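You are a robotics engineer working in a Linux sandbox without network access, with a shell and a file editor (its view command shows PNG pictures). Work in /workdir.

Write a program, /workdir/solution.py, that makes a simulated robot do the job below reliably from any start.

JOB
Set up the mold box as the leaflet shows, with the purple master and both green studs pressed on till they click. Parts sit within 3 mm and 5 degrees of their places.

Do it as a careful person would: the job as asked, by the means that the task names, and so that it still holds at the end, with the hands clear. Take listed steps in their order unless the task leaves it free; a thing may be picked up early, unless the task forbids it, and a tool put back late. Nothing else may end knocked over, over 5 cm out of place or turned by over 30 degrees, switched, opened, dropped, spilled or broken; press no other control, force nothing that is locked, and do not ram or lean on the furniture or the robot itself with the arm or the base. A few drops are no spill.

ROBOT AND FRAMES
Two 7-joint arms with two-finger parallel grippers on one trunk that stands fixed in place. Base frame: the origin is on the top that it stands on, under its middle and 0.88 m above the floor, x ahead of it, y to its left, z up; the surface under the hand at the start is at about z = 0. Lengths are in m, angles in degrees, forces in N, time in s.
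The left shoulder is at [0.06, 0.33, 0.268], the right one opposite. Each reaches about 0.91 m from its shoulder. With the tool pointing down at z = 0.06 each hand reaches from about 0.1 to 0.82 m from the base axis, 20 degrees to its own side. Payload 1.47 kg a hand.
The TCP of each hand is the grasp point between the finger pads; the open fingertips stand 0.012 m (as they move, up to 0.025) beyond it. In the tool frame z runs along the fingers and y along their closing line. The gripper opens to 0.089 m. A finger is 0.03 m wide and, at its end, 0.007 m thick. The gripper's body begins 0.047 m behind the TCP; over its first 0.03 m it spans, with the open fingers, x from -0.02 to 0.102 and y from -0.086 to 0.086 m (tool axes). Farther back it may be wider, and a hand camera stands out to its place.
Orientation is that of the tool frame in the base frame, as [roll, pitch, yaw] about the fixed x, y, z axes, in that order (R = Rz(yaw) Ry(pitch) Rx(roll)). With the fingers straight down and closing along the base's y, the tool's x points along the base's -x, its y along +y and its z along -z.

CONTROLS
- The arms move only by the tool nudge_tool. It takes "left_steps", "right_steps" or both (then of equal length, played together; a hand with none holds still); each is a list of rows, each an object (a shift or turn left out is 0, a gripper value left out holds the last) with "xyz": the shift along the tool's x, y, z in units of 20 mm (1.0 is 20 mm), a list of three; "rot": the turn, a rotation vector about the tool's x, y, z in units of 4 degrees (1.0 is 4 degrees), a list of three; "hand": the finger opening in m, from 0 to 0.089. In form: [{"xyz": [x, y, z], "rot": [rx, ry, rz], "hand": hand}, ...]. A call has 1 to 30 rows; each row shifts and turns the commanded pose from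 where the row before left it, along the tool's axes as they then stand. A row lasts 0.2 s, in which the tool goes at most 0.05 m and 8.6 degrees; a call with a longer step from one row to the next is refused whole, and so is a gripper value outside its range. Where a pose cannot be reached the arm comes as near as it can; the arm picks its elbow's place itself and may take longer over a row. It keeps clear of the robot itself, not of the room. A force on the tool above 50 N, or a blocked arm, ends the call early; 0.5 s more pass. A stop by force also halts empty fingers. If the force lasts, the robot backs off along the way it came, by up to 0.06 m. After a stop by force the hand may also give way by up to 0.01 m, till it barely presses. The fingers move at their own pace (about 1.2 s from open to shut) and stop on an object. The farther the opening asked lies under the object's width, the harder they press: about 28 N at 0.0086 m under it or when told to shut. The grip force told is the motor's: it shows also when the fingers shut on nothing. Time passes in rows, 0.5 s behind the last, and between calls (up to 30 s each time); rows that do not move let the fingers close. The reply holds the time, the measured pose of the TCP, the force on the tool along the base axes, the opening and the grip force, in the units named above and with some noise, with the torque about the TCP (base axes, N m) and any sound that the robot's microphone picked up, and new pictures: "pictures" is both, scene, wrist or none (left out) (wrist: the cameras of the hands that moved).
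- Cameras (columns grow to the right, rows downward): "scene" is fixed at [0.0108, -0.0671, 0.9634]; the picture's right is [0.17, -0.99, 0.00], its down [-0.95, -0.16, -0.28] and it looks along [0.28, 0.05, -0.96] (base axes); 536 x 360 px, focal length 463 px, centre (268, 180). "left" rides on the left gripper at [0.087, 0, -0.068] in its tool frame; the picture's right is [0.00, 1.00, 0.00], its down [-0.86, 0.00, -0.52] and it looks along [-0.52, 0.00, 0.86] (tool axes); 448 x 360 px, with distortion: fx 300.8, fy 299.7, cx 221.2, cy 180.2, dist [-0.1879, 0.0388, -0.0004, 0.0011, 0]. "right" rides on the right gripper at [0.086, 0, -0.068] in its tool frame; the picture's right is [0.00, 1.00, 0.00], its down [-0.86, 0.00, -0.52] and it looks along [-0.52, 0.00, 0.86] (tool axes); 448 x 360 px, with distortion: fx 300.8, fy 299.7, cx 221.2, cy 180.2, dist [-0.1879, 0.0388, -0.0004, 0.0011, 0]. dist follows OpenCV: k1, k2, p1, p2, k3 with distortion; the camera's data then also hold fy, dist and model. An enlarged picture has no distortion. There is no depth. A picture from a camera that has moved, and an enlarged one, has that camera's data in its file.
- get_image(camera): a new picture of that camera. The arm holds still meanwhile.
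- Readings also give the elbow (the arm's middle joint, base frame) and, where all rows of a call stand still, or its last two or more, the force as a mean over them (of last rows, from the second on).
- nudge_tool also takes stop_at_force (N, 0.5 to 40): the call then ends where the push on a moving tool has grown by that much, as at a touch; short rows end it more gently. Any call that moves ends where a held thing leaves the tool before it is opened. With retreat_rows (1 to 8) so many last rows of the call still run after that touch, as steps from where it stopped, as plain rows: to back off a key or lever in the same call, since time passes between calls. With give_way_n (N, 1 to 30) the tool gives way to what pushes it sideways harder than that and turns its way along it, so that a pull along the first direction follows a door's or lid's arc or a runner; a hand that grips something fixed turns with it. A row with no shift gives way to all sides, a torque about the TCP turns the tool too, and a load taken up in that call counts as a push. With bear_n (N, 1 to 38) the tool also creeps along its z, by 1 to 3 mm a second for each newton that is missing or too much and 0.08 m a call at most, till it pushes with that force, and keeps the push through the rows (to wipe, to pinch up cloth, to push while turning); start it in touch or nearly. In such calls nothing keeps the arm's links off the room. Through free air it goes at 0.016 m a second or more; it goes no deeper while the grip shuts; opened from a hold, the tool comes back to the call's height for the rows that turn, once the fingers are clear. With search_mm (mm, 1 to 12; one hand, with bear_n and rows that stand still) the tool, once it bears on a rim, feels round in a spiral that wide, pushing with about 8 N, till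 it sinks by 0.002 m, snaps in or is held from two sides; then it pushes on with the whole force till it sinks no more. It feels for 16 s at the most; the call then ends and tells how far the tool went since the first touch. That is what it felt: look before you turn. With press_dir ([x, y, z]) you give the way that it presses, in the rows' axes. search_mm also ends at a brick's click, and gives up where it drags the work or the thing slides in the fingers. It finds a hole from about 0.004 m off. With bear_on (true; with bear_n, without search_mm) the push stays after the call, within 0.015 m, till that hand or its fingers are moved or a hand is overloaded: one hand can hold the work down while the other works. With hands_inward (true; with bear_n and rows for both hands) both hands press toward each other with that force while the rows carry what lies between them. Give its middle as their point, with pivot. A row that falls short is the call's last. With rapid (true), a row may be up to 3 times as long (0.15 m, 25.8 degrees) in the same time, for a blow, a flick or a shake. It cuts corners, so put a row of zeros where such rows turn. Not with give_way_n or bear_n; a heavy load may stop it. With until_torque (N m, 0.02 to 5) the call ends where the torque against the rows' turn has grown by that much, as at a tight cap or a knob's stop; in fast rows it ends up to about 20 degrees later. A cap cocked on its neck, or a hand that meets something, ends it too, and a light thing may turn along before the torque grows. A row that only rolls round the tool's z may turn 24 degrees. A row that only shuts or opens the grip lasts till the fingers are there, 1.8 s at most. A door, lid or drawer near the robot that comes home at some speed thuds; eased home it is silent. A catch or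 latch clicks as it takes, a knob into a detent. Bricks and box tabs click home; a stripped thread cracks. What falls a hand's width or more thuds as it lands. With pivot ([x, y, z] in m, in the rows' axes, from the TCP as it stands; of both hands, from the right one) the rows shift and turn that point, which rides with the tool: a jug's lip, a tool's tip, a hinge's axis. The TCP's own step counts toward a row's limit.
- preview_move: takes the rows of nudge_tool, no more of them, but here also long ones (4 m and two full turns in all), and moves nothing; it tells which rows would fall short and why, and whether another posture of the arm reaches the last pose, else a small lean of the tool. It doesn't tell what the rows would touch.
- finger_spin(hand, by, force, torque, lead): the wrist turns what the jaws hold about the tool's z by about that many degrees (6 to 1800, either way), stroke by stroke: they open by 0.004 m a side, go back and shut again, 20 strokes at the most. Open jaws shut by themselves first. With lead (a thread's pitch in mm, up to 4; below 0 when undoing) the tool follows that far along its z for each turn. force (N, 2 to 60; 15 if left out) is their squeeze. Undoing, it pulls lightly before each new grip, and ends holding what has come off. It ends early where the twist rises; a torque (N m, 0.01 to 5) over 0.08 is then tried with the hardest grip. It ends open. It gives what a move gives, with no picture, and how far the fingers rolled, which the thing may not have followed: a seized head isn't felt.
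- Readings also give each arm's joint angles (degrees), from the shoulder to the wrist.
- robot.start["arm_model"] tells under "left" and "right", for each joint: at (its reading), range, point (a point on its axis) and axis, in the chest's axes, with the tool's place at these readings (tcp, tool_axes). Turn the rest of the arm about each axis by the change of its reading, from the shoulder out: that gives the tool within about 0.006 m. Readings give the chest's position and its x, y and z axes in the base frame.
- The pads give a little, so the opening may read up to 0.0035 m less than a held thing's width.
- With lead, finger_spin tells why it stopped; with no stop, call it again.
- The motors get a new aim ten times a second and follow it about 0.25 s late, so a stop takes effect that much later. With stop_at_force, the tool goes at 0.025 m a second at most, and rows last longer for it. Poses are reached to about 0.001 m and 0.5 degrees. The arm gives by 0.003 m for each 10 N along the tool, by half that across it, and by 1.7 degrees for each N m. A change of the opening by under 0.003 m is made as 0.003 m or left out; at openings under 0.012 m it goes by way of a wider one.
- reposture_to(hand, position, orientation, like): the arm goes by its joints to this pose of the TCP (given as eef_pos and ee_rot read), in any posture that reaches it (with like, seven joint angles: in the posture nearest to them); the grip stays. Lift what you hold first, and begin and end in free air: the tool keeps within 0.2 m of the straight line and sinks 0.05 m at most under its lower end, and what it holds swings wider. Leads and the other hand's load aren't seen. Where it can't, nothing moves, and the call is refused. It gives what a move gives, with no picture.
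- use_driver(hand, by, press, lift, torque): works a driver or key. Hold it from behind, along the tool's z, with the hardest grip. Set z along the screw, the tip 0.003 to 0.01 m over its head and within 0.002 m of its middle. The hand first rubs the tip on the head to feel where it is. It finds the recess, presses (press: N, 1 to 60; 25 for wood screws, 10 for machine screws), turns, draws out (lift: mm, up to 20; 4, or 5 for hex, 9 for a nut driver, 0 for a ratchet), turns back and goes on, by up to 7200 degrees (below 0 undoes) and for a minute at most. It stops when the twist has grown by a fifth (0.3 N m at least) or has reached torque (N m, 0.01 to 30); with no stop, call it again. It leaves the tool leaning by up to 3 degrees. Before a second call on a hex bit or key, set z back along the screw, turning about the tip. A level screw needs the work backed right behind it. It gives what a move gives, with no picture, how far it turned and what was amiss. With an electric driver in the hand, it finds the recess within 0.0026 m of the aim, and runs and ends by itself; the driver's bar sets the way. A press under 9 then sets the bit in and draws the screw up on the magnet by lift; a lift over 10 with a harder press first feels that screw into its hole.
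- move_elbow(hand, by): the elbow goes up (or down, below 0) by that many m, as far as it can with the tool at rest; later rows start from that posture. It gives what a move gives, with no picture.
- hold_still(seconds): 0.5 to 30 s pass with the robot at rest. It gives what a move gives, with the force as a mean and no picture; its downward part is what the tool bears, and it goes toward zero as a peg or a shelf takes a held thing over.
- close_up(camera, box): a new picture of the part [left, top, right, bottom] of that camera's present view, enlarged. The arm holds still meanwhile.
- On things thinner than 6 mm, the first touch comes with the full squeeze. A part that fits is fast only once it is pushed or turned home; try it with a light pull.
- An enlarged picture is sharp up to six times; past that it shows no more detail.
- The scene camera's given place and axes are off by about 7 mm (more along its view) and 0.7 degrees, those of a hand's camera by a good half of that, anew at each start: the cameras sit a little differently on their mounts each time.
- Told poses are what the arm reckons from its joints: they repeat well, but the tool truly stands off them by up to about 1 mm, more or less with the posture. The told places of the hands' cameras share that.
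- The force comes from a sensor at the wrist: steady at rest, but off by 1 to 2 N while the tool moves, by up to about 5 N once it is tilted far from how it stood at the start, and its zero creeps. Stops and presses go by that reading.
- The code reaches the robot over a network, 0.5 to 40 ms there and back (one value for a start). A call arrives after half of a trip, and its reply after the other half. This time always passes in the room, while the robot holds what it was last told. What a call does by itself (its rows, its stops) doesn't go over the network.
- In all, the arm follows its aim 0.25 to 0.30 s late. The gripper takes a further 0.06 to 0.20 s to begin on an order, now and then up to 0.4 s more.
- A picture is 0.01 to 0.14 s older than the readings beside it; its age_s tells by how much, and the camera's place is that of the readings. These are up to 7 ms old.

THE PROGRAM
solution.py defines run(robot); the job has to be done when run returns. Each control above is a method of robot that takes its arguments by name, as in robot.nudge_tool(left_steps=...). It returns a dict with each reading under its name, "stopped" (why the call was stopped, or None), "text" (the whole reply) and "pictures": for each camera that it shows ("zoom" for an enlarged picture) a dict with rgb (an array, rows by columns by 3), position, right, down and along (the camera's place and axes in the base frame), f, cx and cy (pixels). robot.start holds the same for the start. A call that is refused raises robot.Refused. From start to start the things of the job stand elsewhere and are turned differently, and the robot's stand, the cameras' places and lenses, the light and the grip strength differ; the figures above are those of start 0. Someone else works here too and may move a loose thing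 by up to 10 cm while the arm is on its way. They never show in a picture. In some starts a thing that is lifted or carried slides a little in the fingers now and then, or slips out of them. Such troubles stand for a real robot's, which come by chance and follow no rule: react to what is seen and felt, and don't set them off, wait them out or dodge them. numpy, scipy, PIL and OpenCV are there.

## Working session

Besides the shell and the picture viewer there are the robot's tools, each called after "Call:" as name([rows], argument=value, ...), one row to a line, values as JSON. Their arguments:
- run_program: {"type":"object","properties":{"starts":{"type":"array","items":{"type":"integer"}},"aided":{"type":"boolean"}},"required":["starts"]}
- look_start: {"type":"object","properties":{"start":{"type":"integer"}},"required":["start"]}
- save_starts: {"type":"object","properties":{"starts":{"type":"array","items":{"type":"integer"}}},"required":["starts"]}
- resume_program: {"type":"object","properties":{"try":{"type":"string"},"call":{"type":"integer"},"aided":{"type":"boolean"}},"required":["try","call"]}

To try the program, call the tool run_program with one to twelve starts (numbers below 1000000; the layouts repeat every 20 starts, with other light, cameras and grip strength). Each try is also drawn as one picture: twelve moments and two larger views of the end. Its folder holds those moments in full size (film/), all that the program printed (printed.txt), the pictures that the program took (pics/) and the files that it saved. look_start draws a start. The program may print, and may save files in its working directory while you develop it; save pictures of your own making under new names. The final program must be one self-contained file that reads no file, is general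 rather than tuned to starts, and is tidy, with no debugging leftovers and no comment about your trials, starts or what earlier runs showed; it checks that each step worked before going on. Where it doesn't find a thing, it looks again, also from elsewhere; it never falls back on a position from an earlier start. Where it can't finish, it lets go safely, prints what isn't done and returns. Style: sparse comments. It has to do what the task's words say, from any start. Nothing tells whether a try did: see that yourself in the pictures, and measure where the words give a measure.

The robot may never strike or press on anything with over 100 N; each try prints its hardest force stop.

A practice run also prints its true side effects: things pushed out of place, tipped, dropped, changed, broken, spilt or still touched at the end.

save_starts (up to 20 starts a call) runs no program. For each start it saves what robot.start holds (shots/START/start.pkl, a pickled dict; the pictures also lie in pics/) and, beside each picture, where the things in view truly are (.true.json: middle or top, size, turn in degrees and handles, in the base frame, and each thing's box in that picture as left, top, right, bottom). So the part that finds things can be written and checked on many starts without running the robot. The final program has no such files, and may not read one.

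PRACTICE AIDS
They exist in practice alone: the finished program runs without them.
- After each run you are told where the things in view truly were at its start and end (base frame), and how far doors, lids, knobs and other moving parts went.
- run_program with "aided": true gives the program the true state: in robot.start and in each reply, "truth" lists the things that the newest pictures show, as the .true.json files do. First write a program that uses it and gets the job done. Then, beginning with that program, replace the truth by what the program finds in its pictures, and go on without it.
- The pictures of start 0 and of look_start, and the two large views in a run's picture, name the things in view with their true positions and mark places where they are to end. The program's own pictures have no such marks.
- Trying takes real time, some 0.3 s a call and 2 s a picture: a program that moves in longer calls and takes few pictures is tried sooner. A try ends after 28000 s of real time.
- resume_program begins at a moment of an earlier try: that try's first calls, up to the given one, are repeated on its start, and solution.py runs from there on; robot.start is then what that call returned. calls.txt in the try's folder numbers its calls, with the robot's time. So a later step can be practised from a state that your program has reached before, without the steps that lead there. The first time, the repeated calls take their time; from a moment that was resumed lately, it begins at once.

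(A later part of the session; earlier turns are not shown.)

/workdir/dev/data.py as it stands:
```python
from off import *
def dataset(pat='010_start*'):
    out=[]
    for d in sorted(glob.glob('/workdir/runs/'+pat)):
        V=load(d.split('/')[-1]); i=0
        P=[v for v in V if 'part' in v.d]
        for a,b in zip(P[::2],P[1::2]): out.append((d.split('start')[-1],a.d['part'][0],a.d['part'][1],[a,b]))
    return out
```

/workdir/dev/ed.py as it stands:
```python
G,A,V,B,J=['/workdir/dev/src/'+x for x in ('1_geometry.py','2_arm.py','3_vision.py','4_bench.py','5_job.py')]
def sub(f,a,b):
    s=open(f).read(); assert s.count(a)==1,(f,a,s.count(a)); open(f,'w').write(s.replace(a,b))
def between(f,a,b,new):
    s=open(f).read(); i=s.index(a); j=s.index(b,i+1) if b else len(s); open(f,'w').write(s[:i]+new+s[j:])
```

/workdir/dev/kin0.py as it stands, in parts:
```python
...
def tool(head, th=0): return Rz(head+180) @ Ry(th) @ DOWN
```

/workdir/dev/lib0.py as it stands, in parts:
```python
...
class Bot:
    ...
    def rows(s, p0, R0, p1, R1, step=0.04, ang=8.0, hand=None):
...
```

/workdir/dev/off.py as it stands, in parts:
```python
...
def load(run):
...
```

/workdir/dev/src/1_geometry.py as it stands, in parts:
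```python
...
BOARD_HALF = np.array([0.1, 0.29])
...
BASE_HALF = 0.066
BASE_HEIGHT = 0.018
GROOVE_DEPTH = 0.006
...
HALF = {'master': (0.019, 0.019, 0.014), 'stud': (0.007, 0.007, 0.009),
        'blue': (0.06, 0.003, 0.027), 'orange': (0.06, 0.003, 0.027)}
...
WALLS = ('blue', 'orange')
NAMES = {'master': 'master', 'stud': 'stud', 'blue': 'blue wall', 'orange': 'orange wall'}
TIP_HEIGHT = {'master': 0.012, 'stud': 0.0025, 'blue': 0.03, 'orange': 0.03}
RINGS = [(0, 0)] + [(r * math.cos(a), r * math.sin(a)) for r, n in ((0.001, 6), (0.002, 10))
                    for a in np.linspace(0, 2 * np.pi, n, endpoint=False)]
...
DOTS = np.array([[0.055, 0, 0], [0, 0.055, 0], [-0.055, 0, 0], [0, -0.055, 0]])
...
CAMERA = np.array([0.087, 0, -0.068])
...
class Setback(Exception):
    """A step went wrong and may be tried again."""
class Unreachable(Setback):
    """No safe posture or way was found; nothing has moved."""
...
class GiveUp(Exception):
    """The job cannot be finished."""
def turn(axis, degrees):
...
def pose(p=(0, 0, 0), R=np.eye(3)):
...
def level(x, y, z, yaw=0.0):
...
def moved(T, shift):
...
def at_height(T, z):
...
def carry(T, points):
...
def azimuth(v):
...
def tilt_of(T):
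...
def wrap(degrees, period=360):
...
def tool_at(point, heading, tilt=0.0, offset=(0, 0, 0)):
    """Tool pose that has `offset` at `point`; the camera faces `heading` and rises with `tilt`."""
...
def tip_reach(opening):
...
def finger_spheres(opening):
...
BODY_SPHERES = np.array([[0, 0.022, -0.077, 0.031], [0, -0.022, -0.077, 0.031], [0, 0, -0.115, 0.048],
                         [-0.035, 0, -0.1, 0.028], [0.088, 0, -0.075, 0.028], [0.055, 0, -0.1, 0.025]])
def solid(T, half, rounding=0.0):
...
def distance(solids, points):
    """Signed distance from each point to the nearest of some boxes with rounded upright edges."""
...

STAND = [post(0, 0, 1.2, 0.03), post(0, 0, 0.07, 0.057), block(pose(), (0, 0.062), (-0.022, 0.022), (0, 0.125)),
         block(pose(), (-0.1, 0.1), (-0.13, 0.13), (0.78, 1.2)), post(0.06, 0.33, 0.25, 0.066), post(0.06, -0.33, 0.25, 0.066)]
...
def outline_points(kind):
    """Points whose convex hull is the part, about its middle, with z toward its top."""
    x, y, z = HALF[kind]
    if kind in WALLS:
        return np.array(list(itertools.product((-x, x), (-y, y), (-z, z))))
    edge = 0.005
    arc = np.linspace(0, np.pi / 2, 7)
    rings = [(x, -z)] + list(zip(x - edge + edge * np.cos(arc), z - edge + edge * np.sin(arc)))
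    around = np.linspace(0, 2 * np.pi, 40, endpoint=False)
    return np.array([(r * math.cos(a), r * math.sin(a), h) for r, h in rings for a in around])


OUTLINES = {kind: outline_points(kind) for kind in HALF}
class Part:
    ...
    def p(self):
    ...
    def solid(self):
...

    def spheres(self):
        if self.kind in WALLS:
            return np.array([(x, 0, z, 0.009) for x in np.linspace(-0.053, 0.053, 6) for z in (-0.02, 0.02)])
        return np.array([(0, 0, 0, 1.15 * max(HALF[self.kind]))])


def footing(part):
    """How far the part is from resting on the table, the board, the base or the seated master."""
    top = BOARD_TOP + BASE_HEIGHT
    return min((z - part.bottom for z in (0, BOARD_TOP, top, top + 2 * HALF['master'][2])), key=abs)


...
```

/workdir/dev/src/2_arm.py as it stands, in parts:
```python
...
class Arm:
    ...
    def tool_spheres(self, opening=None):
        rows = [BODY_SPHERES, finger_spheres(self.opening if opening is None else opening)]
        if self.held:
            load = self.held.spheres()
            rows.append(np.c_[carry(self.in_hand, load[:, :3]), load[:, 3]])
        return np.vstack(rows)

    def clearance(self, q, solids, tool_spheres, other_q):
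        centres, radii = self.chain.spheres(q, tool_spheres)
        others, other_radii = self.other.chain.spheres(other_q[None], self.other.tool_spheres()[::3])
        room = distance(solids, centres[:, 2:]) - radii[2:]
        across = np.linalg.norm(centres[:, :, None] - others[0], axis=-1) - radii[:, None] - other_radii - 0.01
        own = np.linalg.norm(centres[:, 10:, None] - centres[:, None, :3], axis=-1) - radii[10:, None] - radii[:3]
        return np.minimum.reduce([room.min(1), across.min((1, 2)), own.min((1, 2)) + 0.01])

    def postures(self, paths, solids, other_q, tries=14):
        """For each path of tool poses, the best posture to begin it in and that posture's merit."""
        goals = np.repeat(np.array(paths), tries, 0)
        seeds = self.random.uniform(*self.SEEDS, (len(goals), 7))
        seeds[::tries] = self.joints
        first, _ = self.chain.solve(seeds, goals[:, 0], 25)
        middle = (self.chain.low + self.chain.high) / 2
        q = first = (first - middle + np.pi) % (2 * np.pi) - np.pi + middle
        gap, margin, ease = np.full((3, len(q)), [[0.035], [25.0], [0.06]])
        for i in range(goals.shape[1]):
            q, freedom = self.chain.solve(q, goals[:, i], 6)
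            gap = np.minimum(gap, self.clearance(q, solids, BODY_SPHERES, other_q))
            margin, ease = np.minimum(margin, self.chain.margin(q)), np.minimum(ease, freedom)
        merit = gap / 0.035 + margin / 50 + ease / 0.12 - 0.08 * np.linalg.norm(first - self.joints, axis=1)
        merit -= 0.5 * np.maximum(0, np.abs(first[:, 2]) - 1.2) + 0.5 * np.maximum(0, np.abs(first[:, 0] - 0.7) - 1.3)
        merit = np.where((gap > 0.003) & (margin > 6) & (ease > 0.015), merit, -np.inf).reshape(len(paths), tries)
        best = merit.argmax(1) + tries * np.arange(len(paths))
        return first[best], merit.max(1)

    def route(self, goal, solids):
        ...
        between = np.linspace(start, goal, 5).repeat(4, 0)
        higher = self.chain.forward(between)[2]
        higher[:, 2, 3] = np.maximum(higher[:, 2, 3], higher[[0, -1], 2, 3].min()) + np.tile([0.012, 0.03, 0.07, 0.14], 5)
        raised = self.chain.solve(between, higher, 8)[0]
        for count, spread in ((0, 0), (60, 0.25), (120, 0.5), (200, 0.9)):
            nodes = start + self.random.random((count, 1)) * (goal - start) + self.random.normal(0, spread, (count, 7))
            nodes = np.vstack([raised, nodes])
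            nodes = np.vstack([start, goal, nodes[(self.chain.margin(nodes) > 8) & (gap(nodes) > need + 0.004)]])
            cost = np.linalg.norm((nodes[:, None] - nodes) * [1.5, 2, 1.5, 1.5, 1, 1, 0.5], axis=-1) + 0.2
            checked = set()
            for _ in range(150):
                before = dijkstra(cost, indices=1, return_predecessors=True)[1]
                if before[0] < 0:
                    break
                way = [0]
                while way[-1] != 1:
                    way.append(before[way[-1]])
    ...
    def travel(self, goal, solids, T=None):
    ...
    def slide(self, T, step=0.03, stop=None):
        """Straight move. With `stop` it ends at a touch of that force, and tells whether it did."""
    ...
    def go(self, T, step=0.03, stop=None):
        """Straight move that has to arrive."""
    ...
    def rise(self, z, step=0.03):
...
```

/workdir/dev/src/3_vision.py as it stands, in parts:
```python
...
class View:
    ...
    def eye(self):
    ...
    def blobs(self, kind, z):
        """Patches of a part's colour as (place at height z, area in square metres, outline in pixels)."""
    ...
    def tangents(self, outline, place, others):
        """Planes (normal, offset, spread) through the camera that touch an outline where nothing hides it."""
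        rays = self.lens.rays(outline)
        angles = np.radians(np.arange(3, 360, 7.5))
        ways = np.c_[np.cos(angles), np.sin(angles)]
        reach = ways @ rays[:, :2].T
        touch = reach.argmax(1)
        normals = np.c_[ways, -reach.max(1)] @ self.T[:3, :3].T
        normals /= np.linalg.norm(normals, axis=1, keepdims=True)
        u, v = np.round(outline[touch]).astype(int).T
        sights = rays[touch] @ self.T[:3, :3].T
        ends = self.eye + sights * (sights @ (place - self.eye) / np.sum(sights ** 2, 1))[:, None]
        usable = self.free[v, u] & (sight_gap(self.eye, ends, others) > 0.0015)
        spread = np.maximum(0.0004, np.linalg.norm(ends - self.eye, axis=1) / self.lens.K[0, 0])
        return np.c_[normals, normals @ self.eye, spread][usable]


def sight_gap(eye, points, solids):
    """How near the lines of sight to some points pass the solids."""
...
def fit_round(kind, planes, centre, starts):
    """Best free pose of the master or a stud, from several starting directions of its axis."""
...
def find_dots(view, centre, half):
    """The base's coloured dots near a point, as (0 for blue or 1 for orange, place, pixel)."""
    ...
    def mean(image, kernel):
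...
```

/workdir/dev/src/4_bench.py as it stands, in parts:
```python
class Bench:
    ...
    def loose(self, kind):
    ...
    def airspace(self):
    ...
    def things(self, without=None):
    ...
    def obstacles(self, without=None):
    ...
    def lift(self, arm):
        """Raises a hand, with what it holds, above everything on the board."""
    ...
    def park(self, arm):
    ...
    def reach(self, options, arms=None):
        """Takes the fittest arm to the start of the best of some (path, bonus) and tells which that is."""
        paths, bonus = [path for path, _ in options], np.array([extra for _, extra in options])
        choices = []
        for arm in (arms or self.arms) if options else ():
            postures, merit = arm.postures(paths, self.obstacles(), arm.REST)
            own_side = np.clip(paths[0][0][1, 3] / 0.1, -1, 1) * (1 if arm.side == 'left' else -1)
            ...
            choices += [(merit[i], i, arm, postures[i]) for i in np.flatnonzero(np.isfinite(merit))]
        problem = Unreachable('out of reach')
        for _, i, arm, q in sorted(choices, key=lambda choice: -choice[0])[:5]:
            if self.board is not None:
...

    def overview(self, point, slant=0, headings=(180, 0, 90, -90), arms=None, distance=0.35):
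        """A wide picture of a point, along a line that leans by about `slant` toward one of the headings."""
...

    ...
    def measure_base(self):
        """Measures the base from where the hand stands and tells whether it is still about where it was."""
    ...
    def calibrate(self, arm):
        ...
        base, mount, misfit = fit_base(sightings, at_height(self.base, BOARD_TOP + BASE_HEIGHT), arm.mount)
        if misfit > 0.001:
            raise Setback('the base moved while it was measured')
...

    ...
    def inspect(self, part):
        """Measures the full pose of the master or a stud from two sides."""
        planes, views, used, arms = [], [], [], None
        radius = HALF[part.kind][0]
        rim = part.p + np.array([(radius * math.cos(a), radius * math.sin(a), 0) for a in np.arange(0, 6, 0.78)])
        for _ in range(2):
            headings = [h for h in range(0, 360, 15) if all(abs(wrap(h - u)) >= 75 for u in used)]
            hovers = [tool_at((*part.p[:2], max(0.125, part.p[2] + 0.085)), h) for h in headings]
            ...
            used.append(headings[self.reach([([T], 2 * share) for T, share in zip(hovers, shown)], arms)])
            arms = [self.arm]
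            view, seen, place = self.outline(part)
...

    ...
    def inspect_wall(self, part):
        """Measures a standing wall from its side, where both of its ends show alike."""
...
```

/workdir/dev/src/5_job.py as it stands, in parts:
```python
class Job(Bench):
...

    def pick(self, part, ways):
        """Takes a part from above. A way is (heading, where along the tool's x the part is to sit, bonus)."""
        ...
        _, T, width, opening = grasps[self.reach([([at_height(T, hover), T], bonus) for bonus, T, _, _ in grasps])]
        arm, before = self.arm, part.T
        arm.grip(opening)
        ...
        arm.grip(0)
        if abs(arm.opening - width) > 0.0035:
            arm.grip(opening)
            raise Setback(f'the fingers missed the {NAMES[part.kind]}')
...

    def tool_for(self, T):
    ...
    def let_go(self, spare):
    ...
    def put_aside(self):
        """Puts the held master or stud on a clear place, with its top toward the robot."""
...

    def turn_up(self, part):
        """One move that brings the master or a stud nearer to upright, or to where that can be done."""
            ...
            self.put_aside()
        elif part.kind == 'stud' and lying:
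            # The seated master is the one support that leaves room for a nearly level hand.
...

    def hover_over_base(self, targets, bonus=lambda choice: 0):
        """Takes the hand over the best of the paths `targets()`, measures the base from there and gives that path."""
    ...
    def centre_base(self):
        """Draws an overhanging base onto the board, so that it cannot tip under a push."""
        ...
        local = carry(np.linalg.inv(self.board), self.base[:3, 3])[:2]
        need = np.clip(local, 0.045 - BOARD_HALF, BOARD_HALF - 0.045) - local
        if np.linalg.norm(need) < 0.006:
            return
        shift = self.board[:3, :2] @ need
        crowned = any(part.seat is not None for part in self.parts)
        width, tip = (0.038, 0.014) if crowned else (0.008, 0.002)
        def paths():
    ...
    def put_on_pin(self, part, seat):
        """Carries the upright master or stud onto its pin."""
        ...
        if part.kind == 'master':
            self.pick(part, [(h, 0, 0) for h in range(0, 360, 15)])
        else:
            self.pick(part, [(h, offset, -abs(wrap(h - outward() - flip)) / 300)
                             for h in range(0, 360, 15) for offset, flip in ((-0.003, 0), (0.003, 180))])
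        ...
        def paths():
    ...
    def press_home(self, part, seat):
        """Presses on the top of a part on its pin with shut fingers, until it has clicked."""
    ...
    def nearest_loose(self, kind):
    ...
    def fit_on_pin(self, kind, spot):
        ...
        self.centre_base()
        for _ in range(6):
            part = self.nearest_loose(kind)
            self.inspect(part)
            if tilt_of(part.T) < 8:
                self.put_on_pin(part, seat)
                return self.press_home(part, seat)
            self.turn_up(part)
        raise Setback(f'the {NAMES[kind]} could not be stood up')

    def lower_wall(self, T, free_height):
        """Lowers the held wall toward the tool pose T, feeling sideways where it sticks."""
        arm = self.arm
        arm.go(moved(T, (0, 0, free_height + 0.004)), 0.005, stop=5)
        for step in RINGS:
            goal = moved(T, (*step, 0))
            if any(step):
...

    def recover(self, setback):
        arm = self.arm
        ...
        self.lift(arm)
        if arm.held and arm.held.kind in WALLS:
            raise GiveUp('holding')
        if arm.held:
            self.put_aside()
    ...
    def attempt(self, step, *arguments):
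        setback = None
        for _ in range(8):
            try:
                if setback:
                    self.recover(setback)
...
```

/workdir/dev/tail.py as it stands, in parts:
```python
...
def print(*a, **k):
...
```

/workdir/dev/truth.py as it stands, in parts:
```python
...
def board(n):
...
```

```bash
cd /workdir; head -24 runs/016_start4/log.txt | cut -c1-200; cd dev; cat > t4.py <<'E'
from off import *
V=[v for v in load('016_start4') if 'calibrate' in v.d['tag']]
B=level(0.145,-0.1,0.027,-9)
for v in V[:18]:
    v.arm.mount=V[-1].arm.mount if v.arm.side=='right' else v.arm.mount
    d=find_dots(v,B[:3,3],0.085)
    print(v.d['call'],v.arm.side,v.tool[:3,3].round(3),round(azimuth(v.tool[:3,0])),[(c,((p-min(carry(B,DOTS),key=lambda s:np.linalg.norm(s-p)))*1000)[:2].round(1).tolist()) for c,p,_ in d])
E
python t4.py; grep -n "reposture_to right" ../runs/016_start4/moves.txt | sed -n 4,22p | cut -c1-150
```

```text
STEP #0 find_board [] t=0 cpu=0
STEP #14 calibrate [] t=24 cpu=1
calibrated left [ 2.4  0.7 -2. ] [ 0.2   0.32 -0.46] 0.10 [4, 4, 4, 4, 4, 4] err [ 0.1 -1.4 -0. ] true [0.145, -0.1, 0.022] yaw -9 tilt 0
STEP #30 calibrate [] t=47 cpu=2
Setback: the base moved while it was measured
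Setback: the base moved while it was measured
Setback: the base moved while it was measured
calibrated right [ 0.2  0.  -4.9] [-0.12  0.44  0.2 ] 0.68 [4, 4, 4, 4, 4, 4] err [ 2.8 -0.2 -0. ] true [0.145, -0.1, 0.022] yaw -9 tilt 0
STEP #92 find_parts [] t=121 cpu=5
survey board [ 0.237 -0.01 ] 0.0 base [ 0.1478 -0.1002  0.027 ] [('master', '[  4.  -13.3   3. '), ('stud', '[-0.7  1.6  2. ] t'), ('stud', '[1.4 2.5 2. ] true'), ('orange', '[ 1.1 -3.9 -0. ] t'), ('o
STEP #97 fit_on_pin ['master', (0, 0)] t=129 cpu=5
  base [ 0.1451 -0.1013  0.027 ] -99.3 0.04 [4] err [ 0.1 -1.3  0. ] true [0.145, -0.1, 0.022] yaw -9 tilt 0
  base [ 0.1758 -0.1012  0.0268] -102.6 0.03 [4] err [ 0.8 -1.2 -0.2] true [0.175, -0.1, 0.022] yaw -13 tilt 0
    fits [(0.48, 20, 176), (1.11, 123, -166), (1.3, 114, 145)] n 51 z 0.0188
    shade 0.99
    shade 0.99
  inspect left master [0.1261 0.0453 0.0199] tilt 21 az 177 | err [ 0.1 -1.7 -0.1] true [0.126, 0.047, 0.02] yaw 34 tilt 23
Setback: out of reach
  base [ 0.1756 -0.101   0.0271] -102.6 0.02 [4] err [ 0.6 -1.   0.1] true [0.175, -0.1, 0.022] yaw -13 tilt 0
  base [ 0.1788 -0.1009  0.027 ] -102.9 0.03 [4] err [ 0.8 -1.9 -0. ] true [0.178, -0.099, 0.022] yaw -13 tilt 0
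    fits [(0.32, 21, 178), (1.09, 124, 124), (1.16, 53, 13)] n 50 z 0.0196
    shade 0.99
    shade 0.99
  inspect left master [0.126  0.0455 0.02  ] tilt 22 az 178 | err [ 0.  -1.5  0. ] true [0.126, 0.047, 0.02] yaw 34 tilt 22
16 left [ 0.147 -0.061  0.125] 180 [(0, [-0.8, -3.5]), (0, [0.4, -4.9]), (1, [0.5, -3.5]), (1, [-0.7, -4.9])]
20 left [ 0.113 -0.116  0.125] 110 [(0, [-3.9, -2.6]), (0, [-2.7, -3.6]), (1, [-2.6, -2.3]), (1, [-3.8, -3.8])]
23 left [ 0.142 -0.138  0.125] 0 [(0, [-0.2, 2.2]), (0, [1.2, 0.7]), (1, [1.0, 2.2]), (1, [-0.2, 0.7])]
25 left [ 0.18  -0.098  0.125] -90 [(0, [3.1, -0.0]), (0, [4.4, -1.4]), (1, [4.4, -0.1]), (1, [3.0, -1.5])]
27 left [ 0.148 -0.099  0.23 ] 0 [(0, [-1.3, 2.4]), (0, [0.1, 1.4]), (1, [-0.3, 2.6]), (1, [-1.1, 1.1])]
30 left [ 0.144 -0.098  0.23 ] 180 [(0, [0.3, -4.5]), (0, [1.6, -5.4]), (1, [1.4, -4.2]), (1, [0.6, -5.6])]
35 right [ 0.145 -0.066  0.125] 180 [(0, [3.0, 0.1]), (0, [3.3, -2.8]), (1, [4.6, -1.0]), (1, [2.0, -1.7])]
38 right [ 0.116 -0.102  0.125] 90 [(0, [0.7, 1.0]), (0, [1.3, -2.1]), (1, [2.5, -0.5]), (1, [-0.4, -0.8])]
40 right [ 0.147 -0.138  0.125] 0 [(0, [2.7, 1.9]), (0, [2.7, -0.4]), (1, [4.2, 0.8]), (1, [1.3, 0.3])]
42 right [ 0.181 -0.099  0.125] -90 [(0, [5.5, 0.8]), (0, [5.8, -2.2]), (1, [7.5, -1.0]), (1, [4.1, -0.7])]
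44 right [ 0.15  -0.098  0.23 ] 0 [(0, [1.5, 4.0]), (0, [1.4, 2.2]), (1, [2.4, 3.2]), (1, [0.4, 2.7])]
48 right [ 0.144 -0.096  0.23 ] -180 [(0, [-1.9, 0.7]), (0, [-2.0, -1.2]), (1, [-0.9, -0.4]), (1, [-3.0, -0.2])]
50 right [ 0.145 -0.066  0.125] -180 [(0, [-2.1, 1.9]), (0, [-2.3, -0.8]), (1, [-0.7, 0.4]), (1, [-3.8, 0.7])]
53 right [ 0.11  -0.1    0.125] 90 [(0, [-4.6, 3.0]), (0, [-4.7, -0.4]), (1, [-3.2, 0.7]), (1, [-6.4, 1.7])]
56 right [ 0.142 -0.137  0.125] 0 [(0, [2.8, 2.1]), (0, [2.7, -0.4]), (1, [4.3, 0.8]), (1, [1.3, 0.5])]
58 right [ 0.181 -0.098  0.125] -90 [(0, [5.3, 0.7]), (0, [5.7, -2.4]), (1, [7.5, -1.2]), (1, [4.0, -0.8])]
60 right [ 0.149 -0.099  0.23 ] 0 [(0, [1.4, 4.2]), (0, [1.4, 2.2]), (1, [2.3, 3.3]), (1, [0.3, 2.7])]
63 right [ 0.145 -0.097  0.23 ] 180 [(0, [-0.6, 0.8]), (0, [-0.5, -1.1]), (1, [0.4, -0.2]), (1, [-1.5, -0.1])]
7:9 reposture_to right [0.2609, -0.206, 0.3347] [164.9, 1.9, -7.3] [-1.3, -44.2, 27.5, 130.8, 6.0, 98.3, 25.3] [-0.1, -0.3, 0.1] 0.0889 [-2.0, -45.0, 
8:10 reposture_to right [0.2889, -0.255, 0.3956] [-175.1, 8.4, 73.2] [-1.4, -37.3, 14.2, 119.4, 3.4, 105.3, -62.9] [-0.1, -0.2, 0.4] 0.0889 [-1.0, -37
9:11 reposture_to right [0.3093, -0.3302, 0.4391] [-175.1, -8.7, 149.8] [2.5, -30.1, -1.7, 108.0, -0.5, 112.0, -149.1] [-0.1, -0.1, 0.1] 0.0889 [0.0, 
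24:33 reposture_to right [0.2123, -0.0889, 0.3186] [177.2, -6.1, 178.0] [9.8, -44.4, 28.3, 133.3, 25.0, 91.3, -147.9] [-0.2, -0.4, 0.7] 0.0889 [6.0, -
25:34 reposture_to right [0.1452, -0.066, 0.1247] [-180.0, -0.2, 180.0] [11.3, -57.5, 60.6, 158.8, 51.8, 69.6, -149.1] [-0.3, 0.0, 0.4] 0.0889 [9.0, -
26:36 reposture_to right [0.2504, -0.1587, 0.1664] [-175.8, 24.1, 158.8] [15.9, -58.4, 47.3, 165.6, 17.6, 57.8, -119.3] [-0.2, -0.1, 0.1] 0.0889 [14.0
27:37 reposture_to right [0.1155, -0.1019, 0.1252] [-179.9, -0.2, 90.1] [20.6, -70.2, 56.4, 165.6, 53.3, 78.5, -57.4] [0.0, 0.0, 0.2] 0.0889 [19.0, -7
28:39 reposture_to right [0.1468, -0.1378, 0.1249] [180.0, 0.1, 0.1] [21.9, -67.7, 47.4, 170.6, 45.1, 74.3, 29.0] [-0.4, -0.2, 0.4] 0.0889 [20.0, -69.
29:41 reposture_to right [0.1808, -0.0988, 0.1248] [179.9, 0.0, -90.1] [4.2, -61.3, 58.6, 161.5, 52.0, 72.1, 110.8] [-0.1, 0.0, 0.3] 0.0889 [3.0, -63.
30:43 reposture_to right [0.1496, -0.0983, 0.2303] [-179.7, -0.1, 0.1] [21.8, -59.3, 35.1, 152.6, 30.1, 82.4, 37.3] [-0.3, 0.0, 0.2] 0.0889 [21.0, -60
31:45 reposture_to right [0.1334, -0.1204, 0.2735] [-179.9, -3.9, 60.4] [52.8, -59.1, 12.1, 152.7, 10.6, 82.0, -2.1] [-0.1, -0.1, 0.0] 0.0889 [53.0, -
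32:46 reposture_to right [0.1418, -0.1238, 0.2729] [177.9, -2.8, 119.8] [82.2, -58.0, -9.7, 152.5, -7.9, 81.8, -42.1] [-0.1, -0.2, 0.1] 0.0889 [84.0, 
33:47 reposture_to right [0.1444, -0.0964, 0.2296] [-179.9, -0.1, -179.6] [112.7, -56.4, -32.6, 152.8, -27.0, 80.3, -82.1] [0.0, 0.0, 0.2] 0.0889 [115
34:49 reposture_to right [0.1446, -0.0657, 0.1248] [-179.8, -0.2, -179.9] [114.6, -40.1, -44.8, 161.0, -33.3, 55.1, -81.8] [-0.3, 0.2, 0.3] 0.0889 [11
35:51 reposture_to right [0.1883, 0.0191, 0.1976] [166.2, -12.5, 141.9] [109.9, -38.3, -43.6, 153.5, -27.6, 41.4, -52.6] [-0.2, -0.1, 0.4] 0.0889 [112
36:52 reposture_to right [0.1104, -0.1003, 0.1251] [-179.8, -0.1, 89.7] [100.0, -46.0, -25.6, 169.5, -21.9, 55.5, 4.7] [-0.1, 0.3, 0.3] 0.0889 [102.0,
37:54 reposture_to right [0.1197, -0.126, 0.1662] [-177.8, -1.5, 45.3] [59.5, -58.8, 12.9, 169.8, 13.7, 66.7, 16.0] [0.2, 0.3, 0.6] 0.0889 [60.0, -59.
38:55 reposture_to right [0.1416, -0.137, 0.1248] [179.8, 0.2, 0.0] [21.6, -69.6, 48.8, 170.4, 46.6, 76.3, 29.1] [0.3, 0.5, 0.1] 0.0889 [20.0, -71.0, 
39:57 reposture_to right [0.1813, -0.0983, 0.1251] [179.9, 0.2, -90.1] [1.6, -65.1, 60.2, 161.2, 54.7, 75.3, 108.4] [-0.1, -0.1, 0.3] 0.0889 [3.0, -64
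```

```bash
cd /workdir/dev; cat > e.py <<'E'
from ed import *
sub(G,'''        return np.array(list(itertools.product((-x, x), (-y, y), (-z, z))))
''','''        bevel = 0.002
        return np.array([(i * a, j * y, h) for i in (-1, 1) for j in (-1, 1) for a, h in ((x, -z), (x, z - bevel), (x - bevel, z))])
''')
between(G,'    def spheres(self):','\n\ndef footing','''    def spheres(self, T):
        if self.kind in WALLS:
            return np.array([(*carry(T, (x, 0, z)), 0.009) for x in np.linspace(-0.053, 0.053, 6) for z in (-0.02, 0.02)])
        return np.array([(*T[:3, 3], 1.15 * max(HALF[self.kind]))])
''')
sub(G,'''STAND = [''','''def sphere_gap(solids, spheres, T=np.eye(4)):
    return np.min(distance(solids, carry(T, spheres[:, :3])) - spheres[:, 3])


STAND = [''')
sub(A,'''            load = self.held.spheres()
            rows.append(np.c_[carry(self.in_hand, load[:, :3]), load[:, 3]])
''','''            rows.append(self.held.spheres(self.in_hand))
''')
sub(A,"- radii[:, None] - other_radii - 0.01\n","- radii[:, None] - other_radii - 0.035\n")
sub(A,"- 0.08 * np.linalg.norm(first - self.joints, axis=1)","- 0.15 * np.linalg.norm((first - self.joints) * self.EFFORT, axis=1)")
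sub(A,"(nodes[:, None] - nodes) * [1.5, 2, 1.5, 1.5, 1, 1, 0.5], axis=-1) + 0.2","(nodes[:, None] - nodes) * self.EFFORT, axis=-1) + 0.15")
sub(A,"    REST = ","    EFFORT = np.array([1.1, 1.4, 1.1, 1.1, 0.8, 0.8, 0.25])\n    REST = ")
sub(V,'''        spread = np.maximum(0.0004, np.linalg.norm(ends - self.eye, axis=1) / self.lens.K[0, 0])
        return np.c_[normals, normals @ self.eye, spread][usable]''','''        pixel = np.linalg.norm(ends - self.eye, axis=1) / self.lens.K[0, 0]
        return np.c_[normals, normals @ self.eye + 0.9 * pixel, np.maximum(0.0004, pixel)][usable]''')
between(B,"        problem = Unreachable('out of reach')","    def overview",'''        problem, failed = Unreachable('out of reach'), []
        for _, i, arm, q in sorted(choices, key=lambda choice: -choice[0]):
            T = paths[i][0]
            if len(failed) > 7 or sum(other is arm and np.abs(T - F)[:, 2:].max() < 0.03 for other, F in failed) > 1:
                continue
            if self.board is not None:
                self.park(arm.other)
            self.lift(arm)
            self.arm = arm
            try:
                arm.travel(q, self.airspace(), T)
                return i
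            except Unreachable as error:
                problem = error
                failed.append((arm, T))
        raise problem

''')
sub(B,"        if misfit > 0.001:","        if misfit > 0.002:")
between(B,"            headings = [h for h in range(0, 360, 15) if all","            arms = [self.arm]",'''            ways = [(h, tilt) for h in range(0, 360, 15) for tilt in (0, -20)[:2 - h % 2] if all(abs(wrap(h - u)) >= 75 for u in used)]
            hovers = [tool_at(part.p, h, tilt, (0, 0, max(0.085, 0.128 - part.p[2]))) for h, tilt in ways]
            shown = [np.mean(sight_gap(carry(T, CAMERA), rim, self.things(part)) > 0.002) for T in hovers]
            options = [([T], 2 * share + tilt / 40) for T, share, (_, tilt) in zip(hovers, shown, ways)]
            used.append(ways[self.reach(options, arms)][0])
''')
sub(B,"        planes, views, used, arms = [], [], [], None\n","        planes, views, used, arms = [], [], [], None\n")
between(J,"    def pick(self, part, ways):","        arm, before = self.arm, part.T",'''    def grasps(self, part, ways):
        """The best clear grasp for each direction, as (merit, tool pose, width, opening).

        A way is (heading, tilt, where along the tool's x the part is to sit, bonus)."""
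        corners, bottom, best = carry(part.T, OUTLINES[part.kind]), part.bottom, {}
        tops = [(s, s[0][2, 3] + np.abs(s[0][2, :3]) @ s[1]) for s in self.obstacles(part)]
        for heading, tilt, offset, bonus in ways:
            width = np.ptp(corners @ turn('z', heading)[:, 1])
            T = tool_at(part.p, heading, tilt, (offset, 0, tip_reach(width)))
            corner = min(carry(T, (x, 0, tip_reach(width)))[2] for x in (-0.015, 0.015))
            higher = bottom + max(TIP_HEIGHT[part.kind] - part.p[2], 0.002 - corner)
            if part.kind == 'stud' and higher > -0.002:
                continue
            T, near = moved(T, (0, 0, higher)), [s for s, top in tops if top > corner + higher - 0.001]
            for spare in (0.018, 0.011, 0.006):
                gap = sphere_gap(near, np.vstack([BODY_SPHERES, finger_spheres(width + spare)]), T)
                if gap > 0.003 or (spare < 0.01 and gap > 0.0005):
                    merit = bonus - abs(tilt) / 15 + min(gap, 0.008) / 0.02 + 20 * spare
                    if merit > best.get((heading, tilt), [-np.inf])[0]:
                        best[heading, tilt] = merit, T, width, width + spare
                    break
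        return list(best.values())

    def pick(self, part, ways):
        wall, grasps = part.kind in WALLS, self.grasps(part, ways)
        hover = max(0.125, part.bottom + (0.15 if wall else 0.07))
        _, T, width, opening = grasps[self.reach([([at_height(T, hover), T], merit) for merit, T, _, _ in grasps])]
''')
sub(J,"        if abs(arm.opening - width) > 0.0035:\n","        if not 2 * min(HALF[part.kind]) - 0.003 < arm.opening < width + 0.0035:\n")
between(J,"    def turn_up(self, part):","        elif part.kind == 'stud' and lying:",'''    def relocate(self, part):
        """Moves the master or a stud to a clear place, by any grasp that there is room for."""
        toward = azimuth(part.T[:3, 2])
        self.pick(part, [(toward + d, tilt, offset, 0.4 * (d % 180 == 0) + 0.4 * (d % 90 == 0) - 40 * abs(offset))
                         for d in range(0, 360, 15) for tilt in (0, -16, 16) for offset in (0, -0.005, 0.005, -0.01, 0.01)])
        self.put_aside()

    def turn_up(self, part):
        """Turns a stud or the master toward upright."""
        tilt, toward = tilt_of(part.T), azimuth(part.T[:3, 2])
        self.pick(part, [(toward + d, 0, -0.005, 0) for d in (range(0, 360, 15) if tilt > 170 else [0])])
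''')
sub(J,"        elif part.kind == 'stud' and lying:","        if part.kind == 'stud' and abs(tilt - 90) < 20:")
sub(J,"self.pick(part, [(h, 0, 0) for h in range(0, 360, 15)])","self.pick(part, [(h, 0, 0, 0) for h in range(0, 360, 15)])")
sub(J,"self.pick(part, [(h, offset, -abs(wrap","self.pick(part, [(h, 0, offset, -abs(wrap")
between(J,"            if tilt_of(part.T) < 8:","        raise Setback(f'the {NAMES[kind]} could not be stood up')",'''            try:
                if tilt_of(part.T) < 8:
                    self.put_on_pin(part, seat)
                    return self.press_home(part, seat)
                if tilt_of(part.T) > 45:
                    self.turn_up(part)
                    continue
            except Unreachable:
                if self.arm.held:
                    raise
            self.relocate(part)
''')
sub(J,"        for _ in range(6):\n            part = self.nearest","        for _ in range(7):\n            part = self.nearest")
sub(J,'''        if np.linalg.norm(need) < 0.006:
            return
        shift = self.board[:3, :2] @ need
''','''        if np.linalg.norm(need) < 0.009:
            return
        shift = self.board[:3, :2] @ need
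        goal = solid(moved(self.base, shift), (BASE_HALF, BASE_HALF, BASE_HEIGHT))
        for part in self.loose('master') + self.loose('stud'):
            if sphere_gap([goal], part.spheres(part.T)) < 0.006:
                self.inspect(part)
                self.relocate(part)
''')
sub(J,"np.clip(local, 0.045 - BOARD_HALF, BOARD_HALF - 0.045)","np.clip(local, 0.049 - BOARD_HALF, BOARD_HALF - 0.049)")
between(J,"    def lower_wall(self","    def recover",'''    def lower_wall(self, T, depth, aside):
        """Lowers the held wall to about the tool pose T, feeling sideways where it sticks."""
        arm = self.arm
        # A touch beside its place gives the height to reach, however deep the wall hangs in the fingers.
        arm.go(moved(T, aside + (0, 0, depth + 0.018)), 0.005, stop=5)
        if not arm.slide(moved(T, aside + (0, 0, depth - 0.005)), 0.003, stop=3):
            return False
        T = at_height(T, arm.pose[2, 3] - depth)
        for step in RINGS:
            goal = moved(T, (*step, 0))
            arm.rise(arm.pose[2, 3] + 0.003)
            arm.slide(at_height(goal, arm.aim[2, 3]))
            borne = arm.slide(moved(goal, (0, 0, -0.005)), 0.002, stop=7)
            if arm.pose[2, 3] < T[2, 3] + 0.003:
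                return borne
        return False

    def fit_wall(self, kind, groove):
        seat = level(groove[0], groove[1], HALF[kind][2] - GROOVE_DEPTH, groove[2])
        if self.arm.held:
            part = self.arm.held
        else:
            self.centre_base()
            part = self.nearest_loose(kind)
            self.inspect_wall(part)
            along = azimuth(part.T[:3, 0])
            self.pick(part, [(along + flip, tilt, 0, 0) for flip in (0, 180) for tilt in (0, -18, 18)])
        T, = self.hover_over_base(lambda: [[self.tool_for(self.base @ seat @ level(0, 0, 0, flip))] for flip in (0, 180)])
        aside = self.base[:3, :3] @ (0.25 * seat[:3, 3] * (1, 1, 0) + (0.01 * seat[:3, 0] if kind == 'orange' else 0))
        if not self.lower_wall(T, GROOVE_DEPTH if kind == 'blue' else 2 * HALF[kind][2], aside):
            raise Setback(f'the {NAMES[kind]} did not go into its groove')
        self.let_go(0.01)
        part.T, part.seat = self.base @ seat, seat
        self.arm.rise(0.17, 0.012)
        self.measure_base()

''')
sub(J,'''        if arm.held and arm.held.kind in WALLS:
            raise GiveUp('holding')
''','''        if arm.held and arm.held.kind in WALLS:
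            return
''')
sub(J,"        for _ in range(8):\n            try:\n                if setback:","        for _ in range(5):\n            try:\n                if setback:")
E
python e.py && ./build.sh && cat build.sh && python - <<'E'
import sys; sys.path.insert(0,'/workdir/dev')
from data import *
R=[]
for s,k,T0,vs in dataset():
    if k in WALLS: continue
    pls=[]
    for v in vs:
        bl=[b for b in v.blobs(k,T0[2,3]) if b[1]>HALF[k][1]*HALF[k][2]]
        if bl:
            place,_,o=min(bl,key=lambda b:np.linalg.norm(b[0]-T0[:3,3])); pls.append(v.tangents(o,place,[]))
    if len(pls)<2: continue
    f=fit_round(k,np.vstack(pls),place,[np.eye(3)]+[turn('yz',(90,a)) for a in range(0,360,45)])[0]
    R.append((k[0],round(f[1],2),int(tilt_of(f[0]))))
print(R)
E
```

```text
1360 main.py
#!/bin/bash
cd /workdir/dev
cat src/*.py > main.py
if [ "$1" = final ]; then cp main.py ../solution.py; else cat main.py tail.py $1 > ../solution.py; fi
python3 -m pyflakes main.py 2>/dev/null; python3 -c "import ast;ast.parse(open('/workdir/solution.py').read())"; wc -l main.py
[('m', 0.25, 1), ('s', 0.05, 89), ('s', 0.02, 89), ('s', 0.07, 88), ('s', 0.17, 91), ('m', 0.19, 25), ('s', 0.04, 88), ('s', 0.07, 90), ('m', 0.23, 2), ('s', 0.04, 89), ('s', 0.32, 86), ('m', 0.1, 0), ('s', 0.2, 85), ('s', 0.09, 90), ('s', 0.08, 89), ('m', 0.16, 0), ('m', 0.13, 1), ('s', 0.16, 90), ('s', 0.22, 90), ('s', 0.26, 88), ('s', 0.08, 89), ('m', 0.25, 23), ('s', 0.04, 90), ('s', 0.12, 89), ('m', 0.27, 24)]
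```

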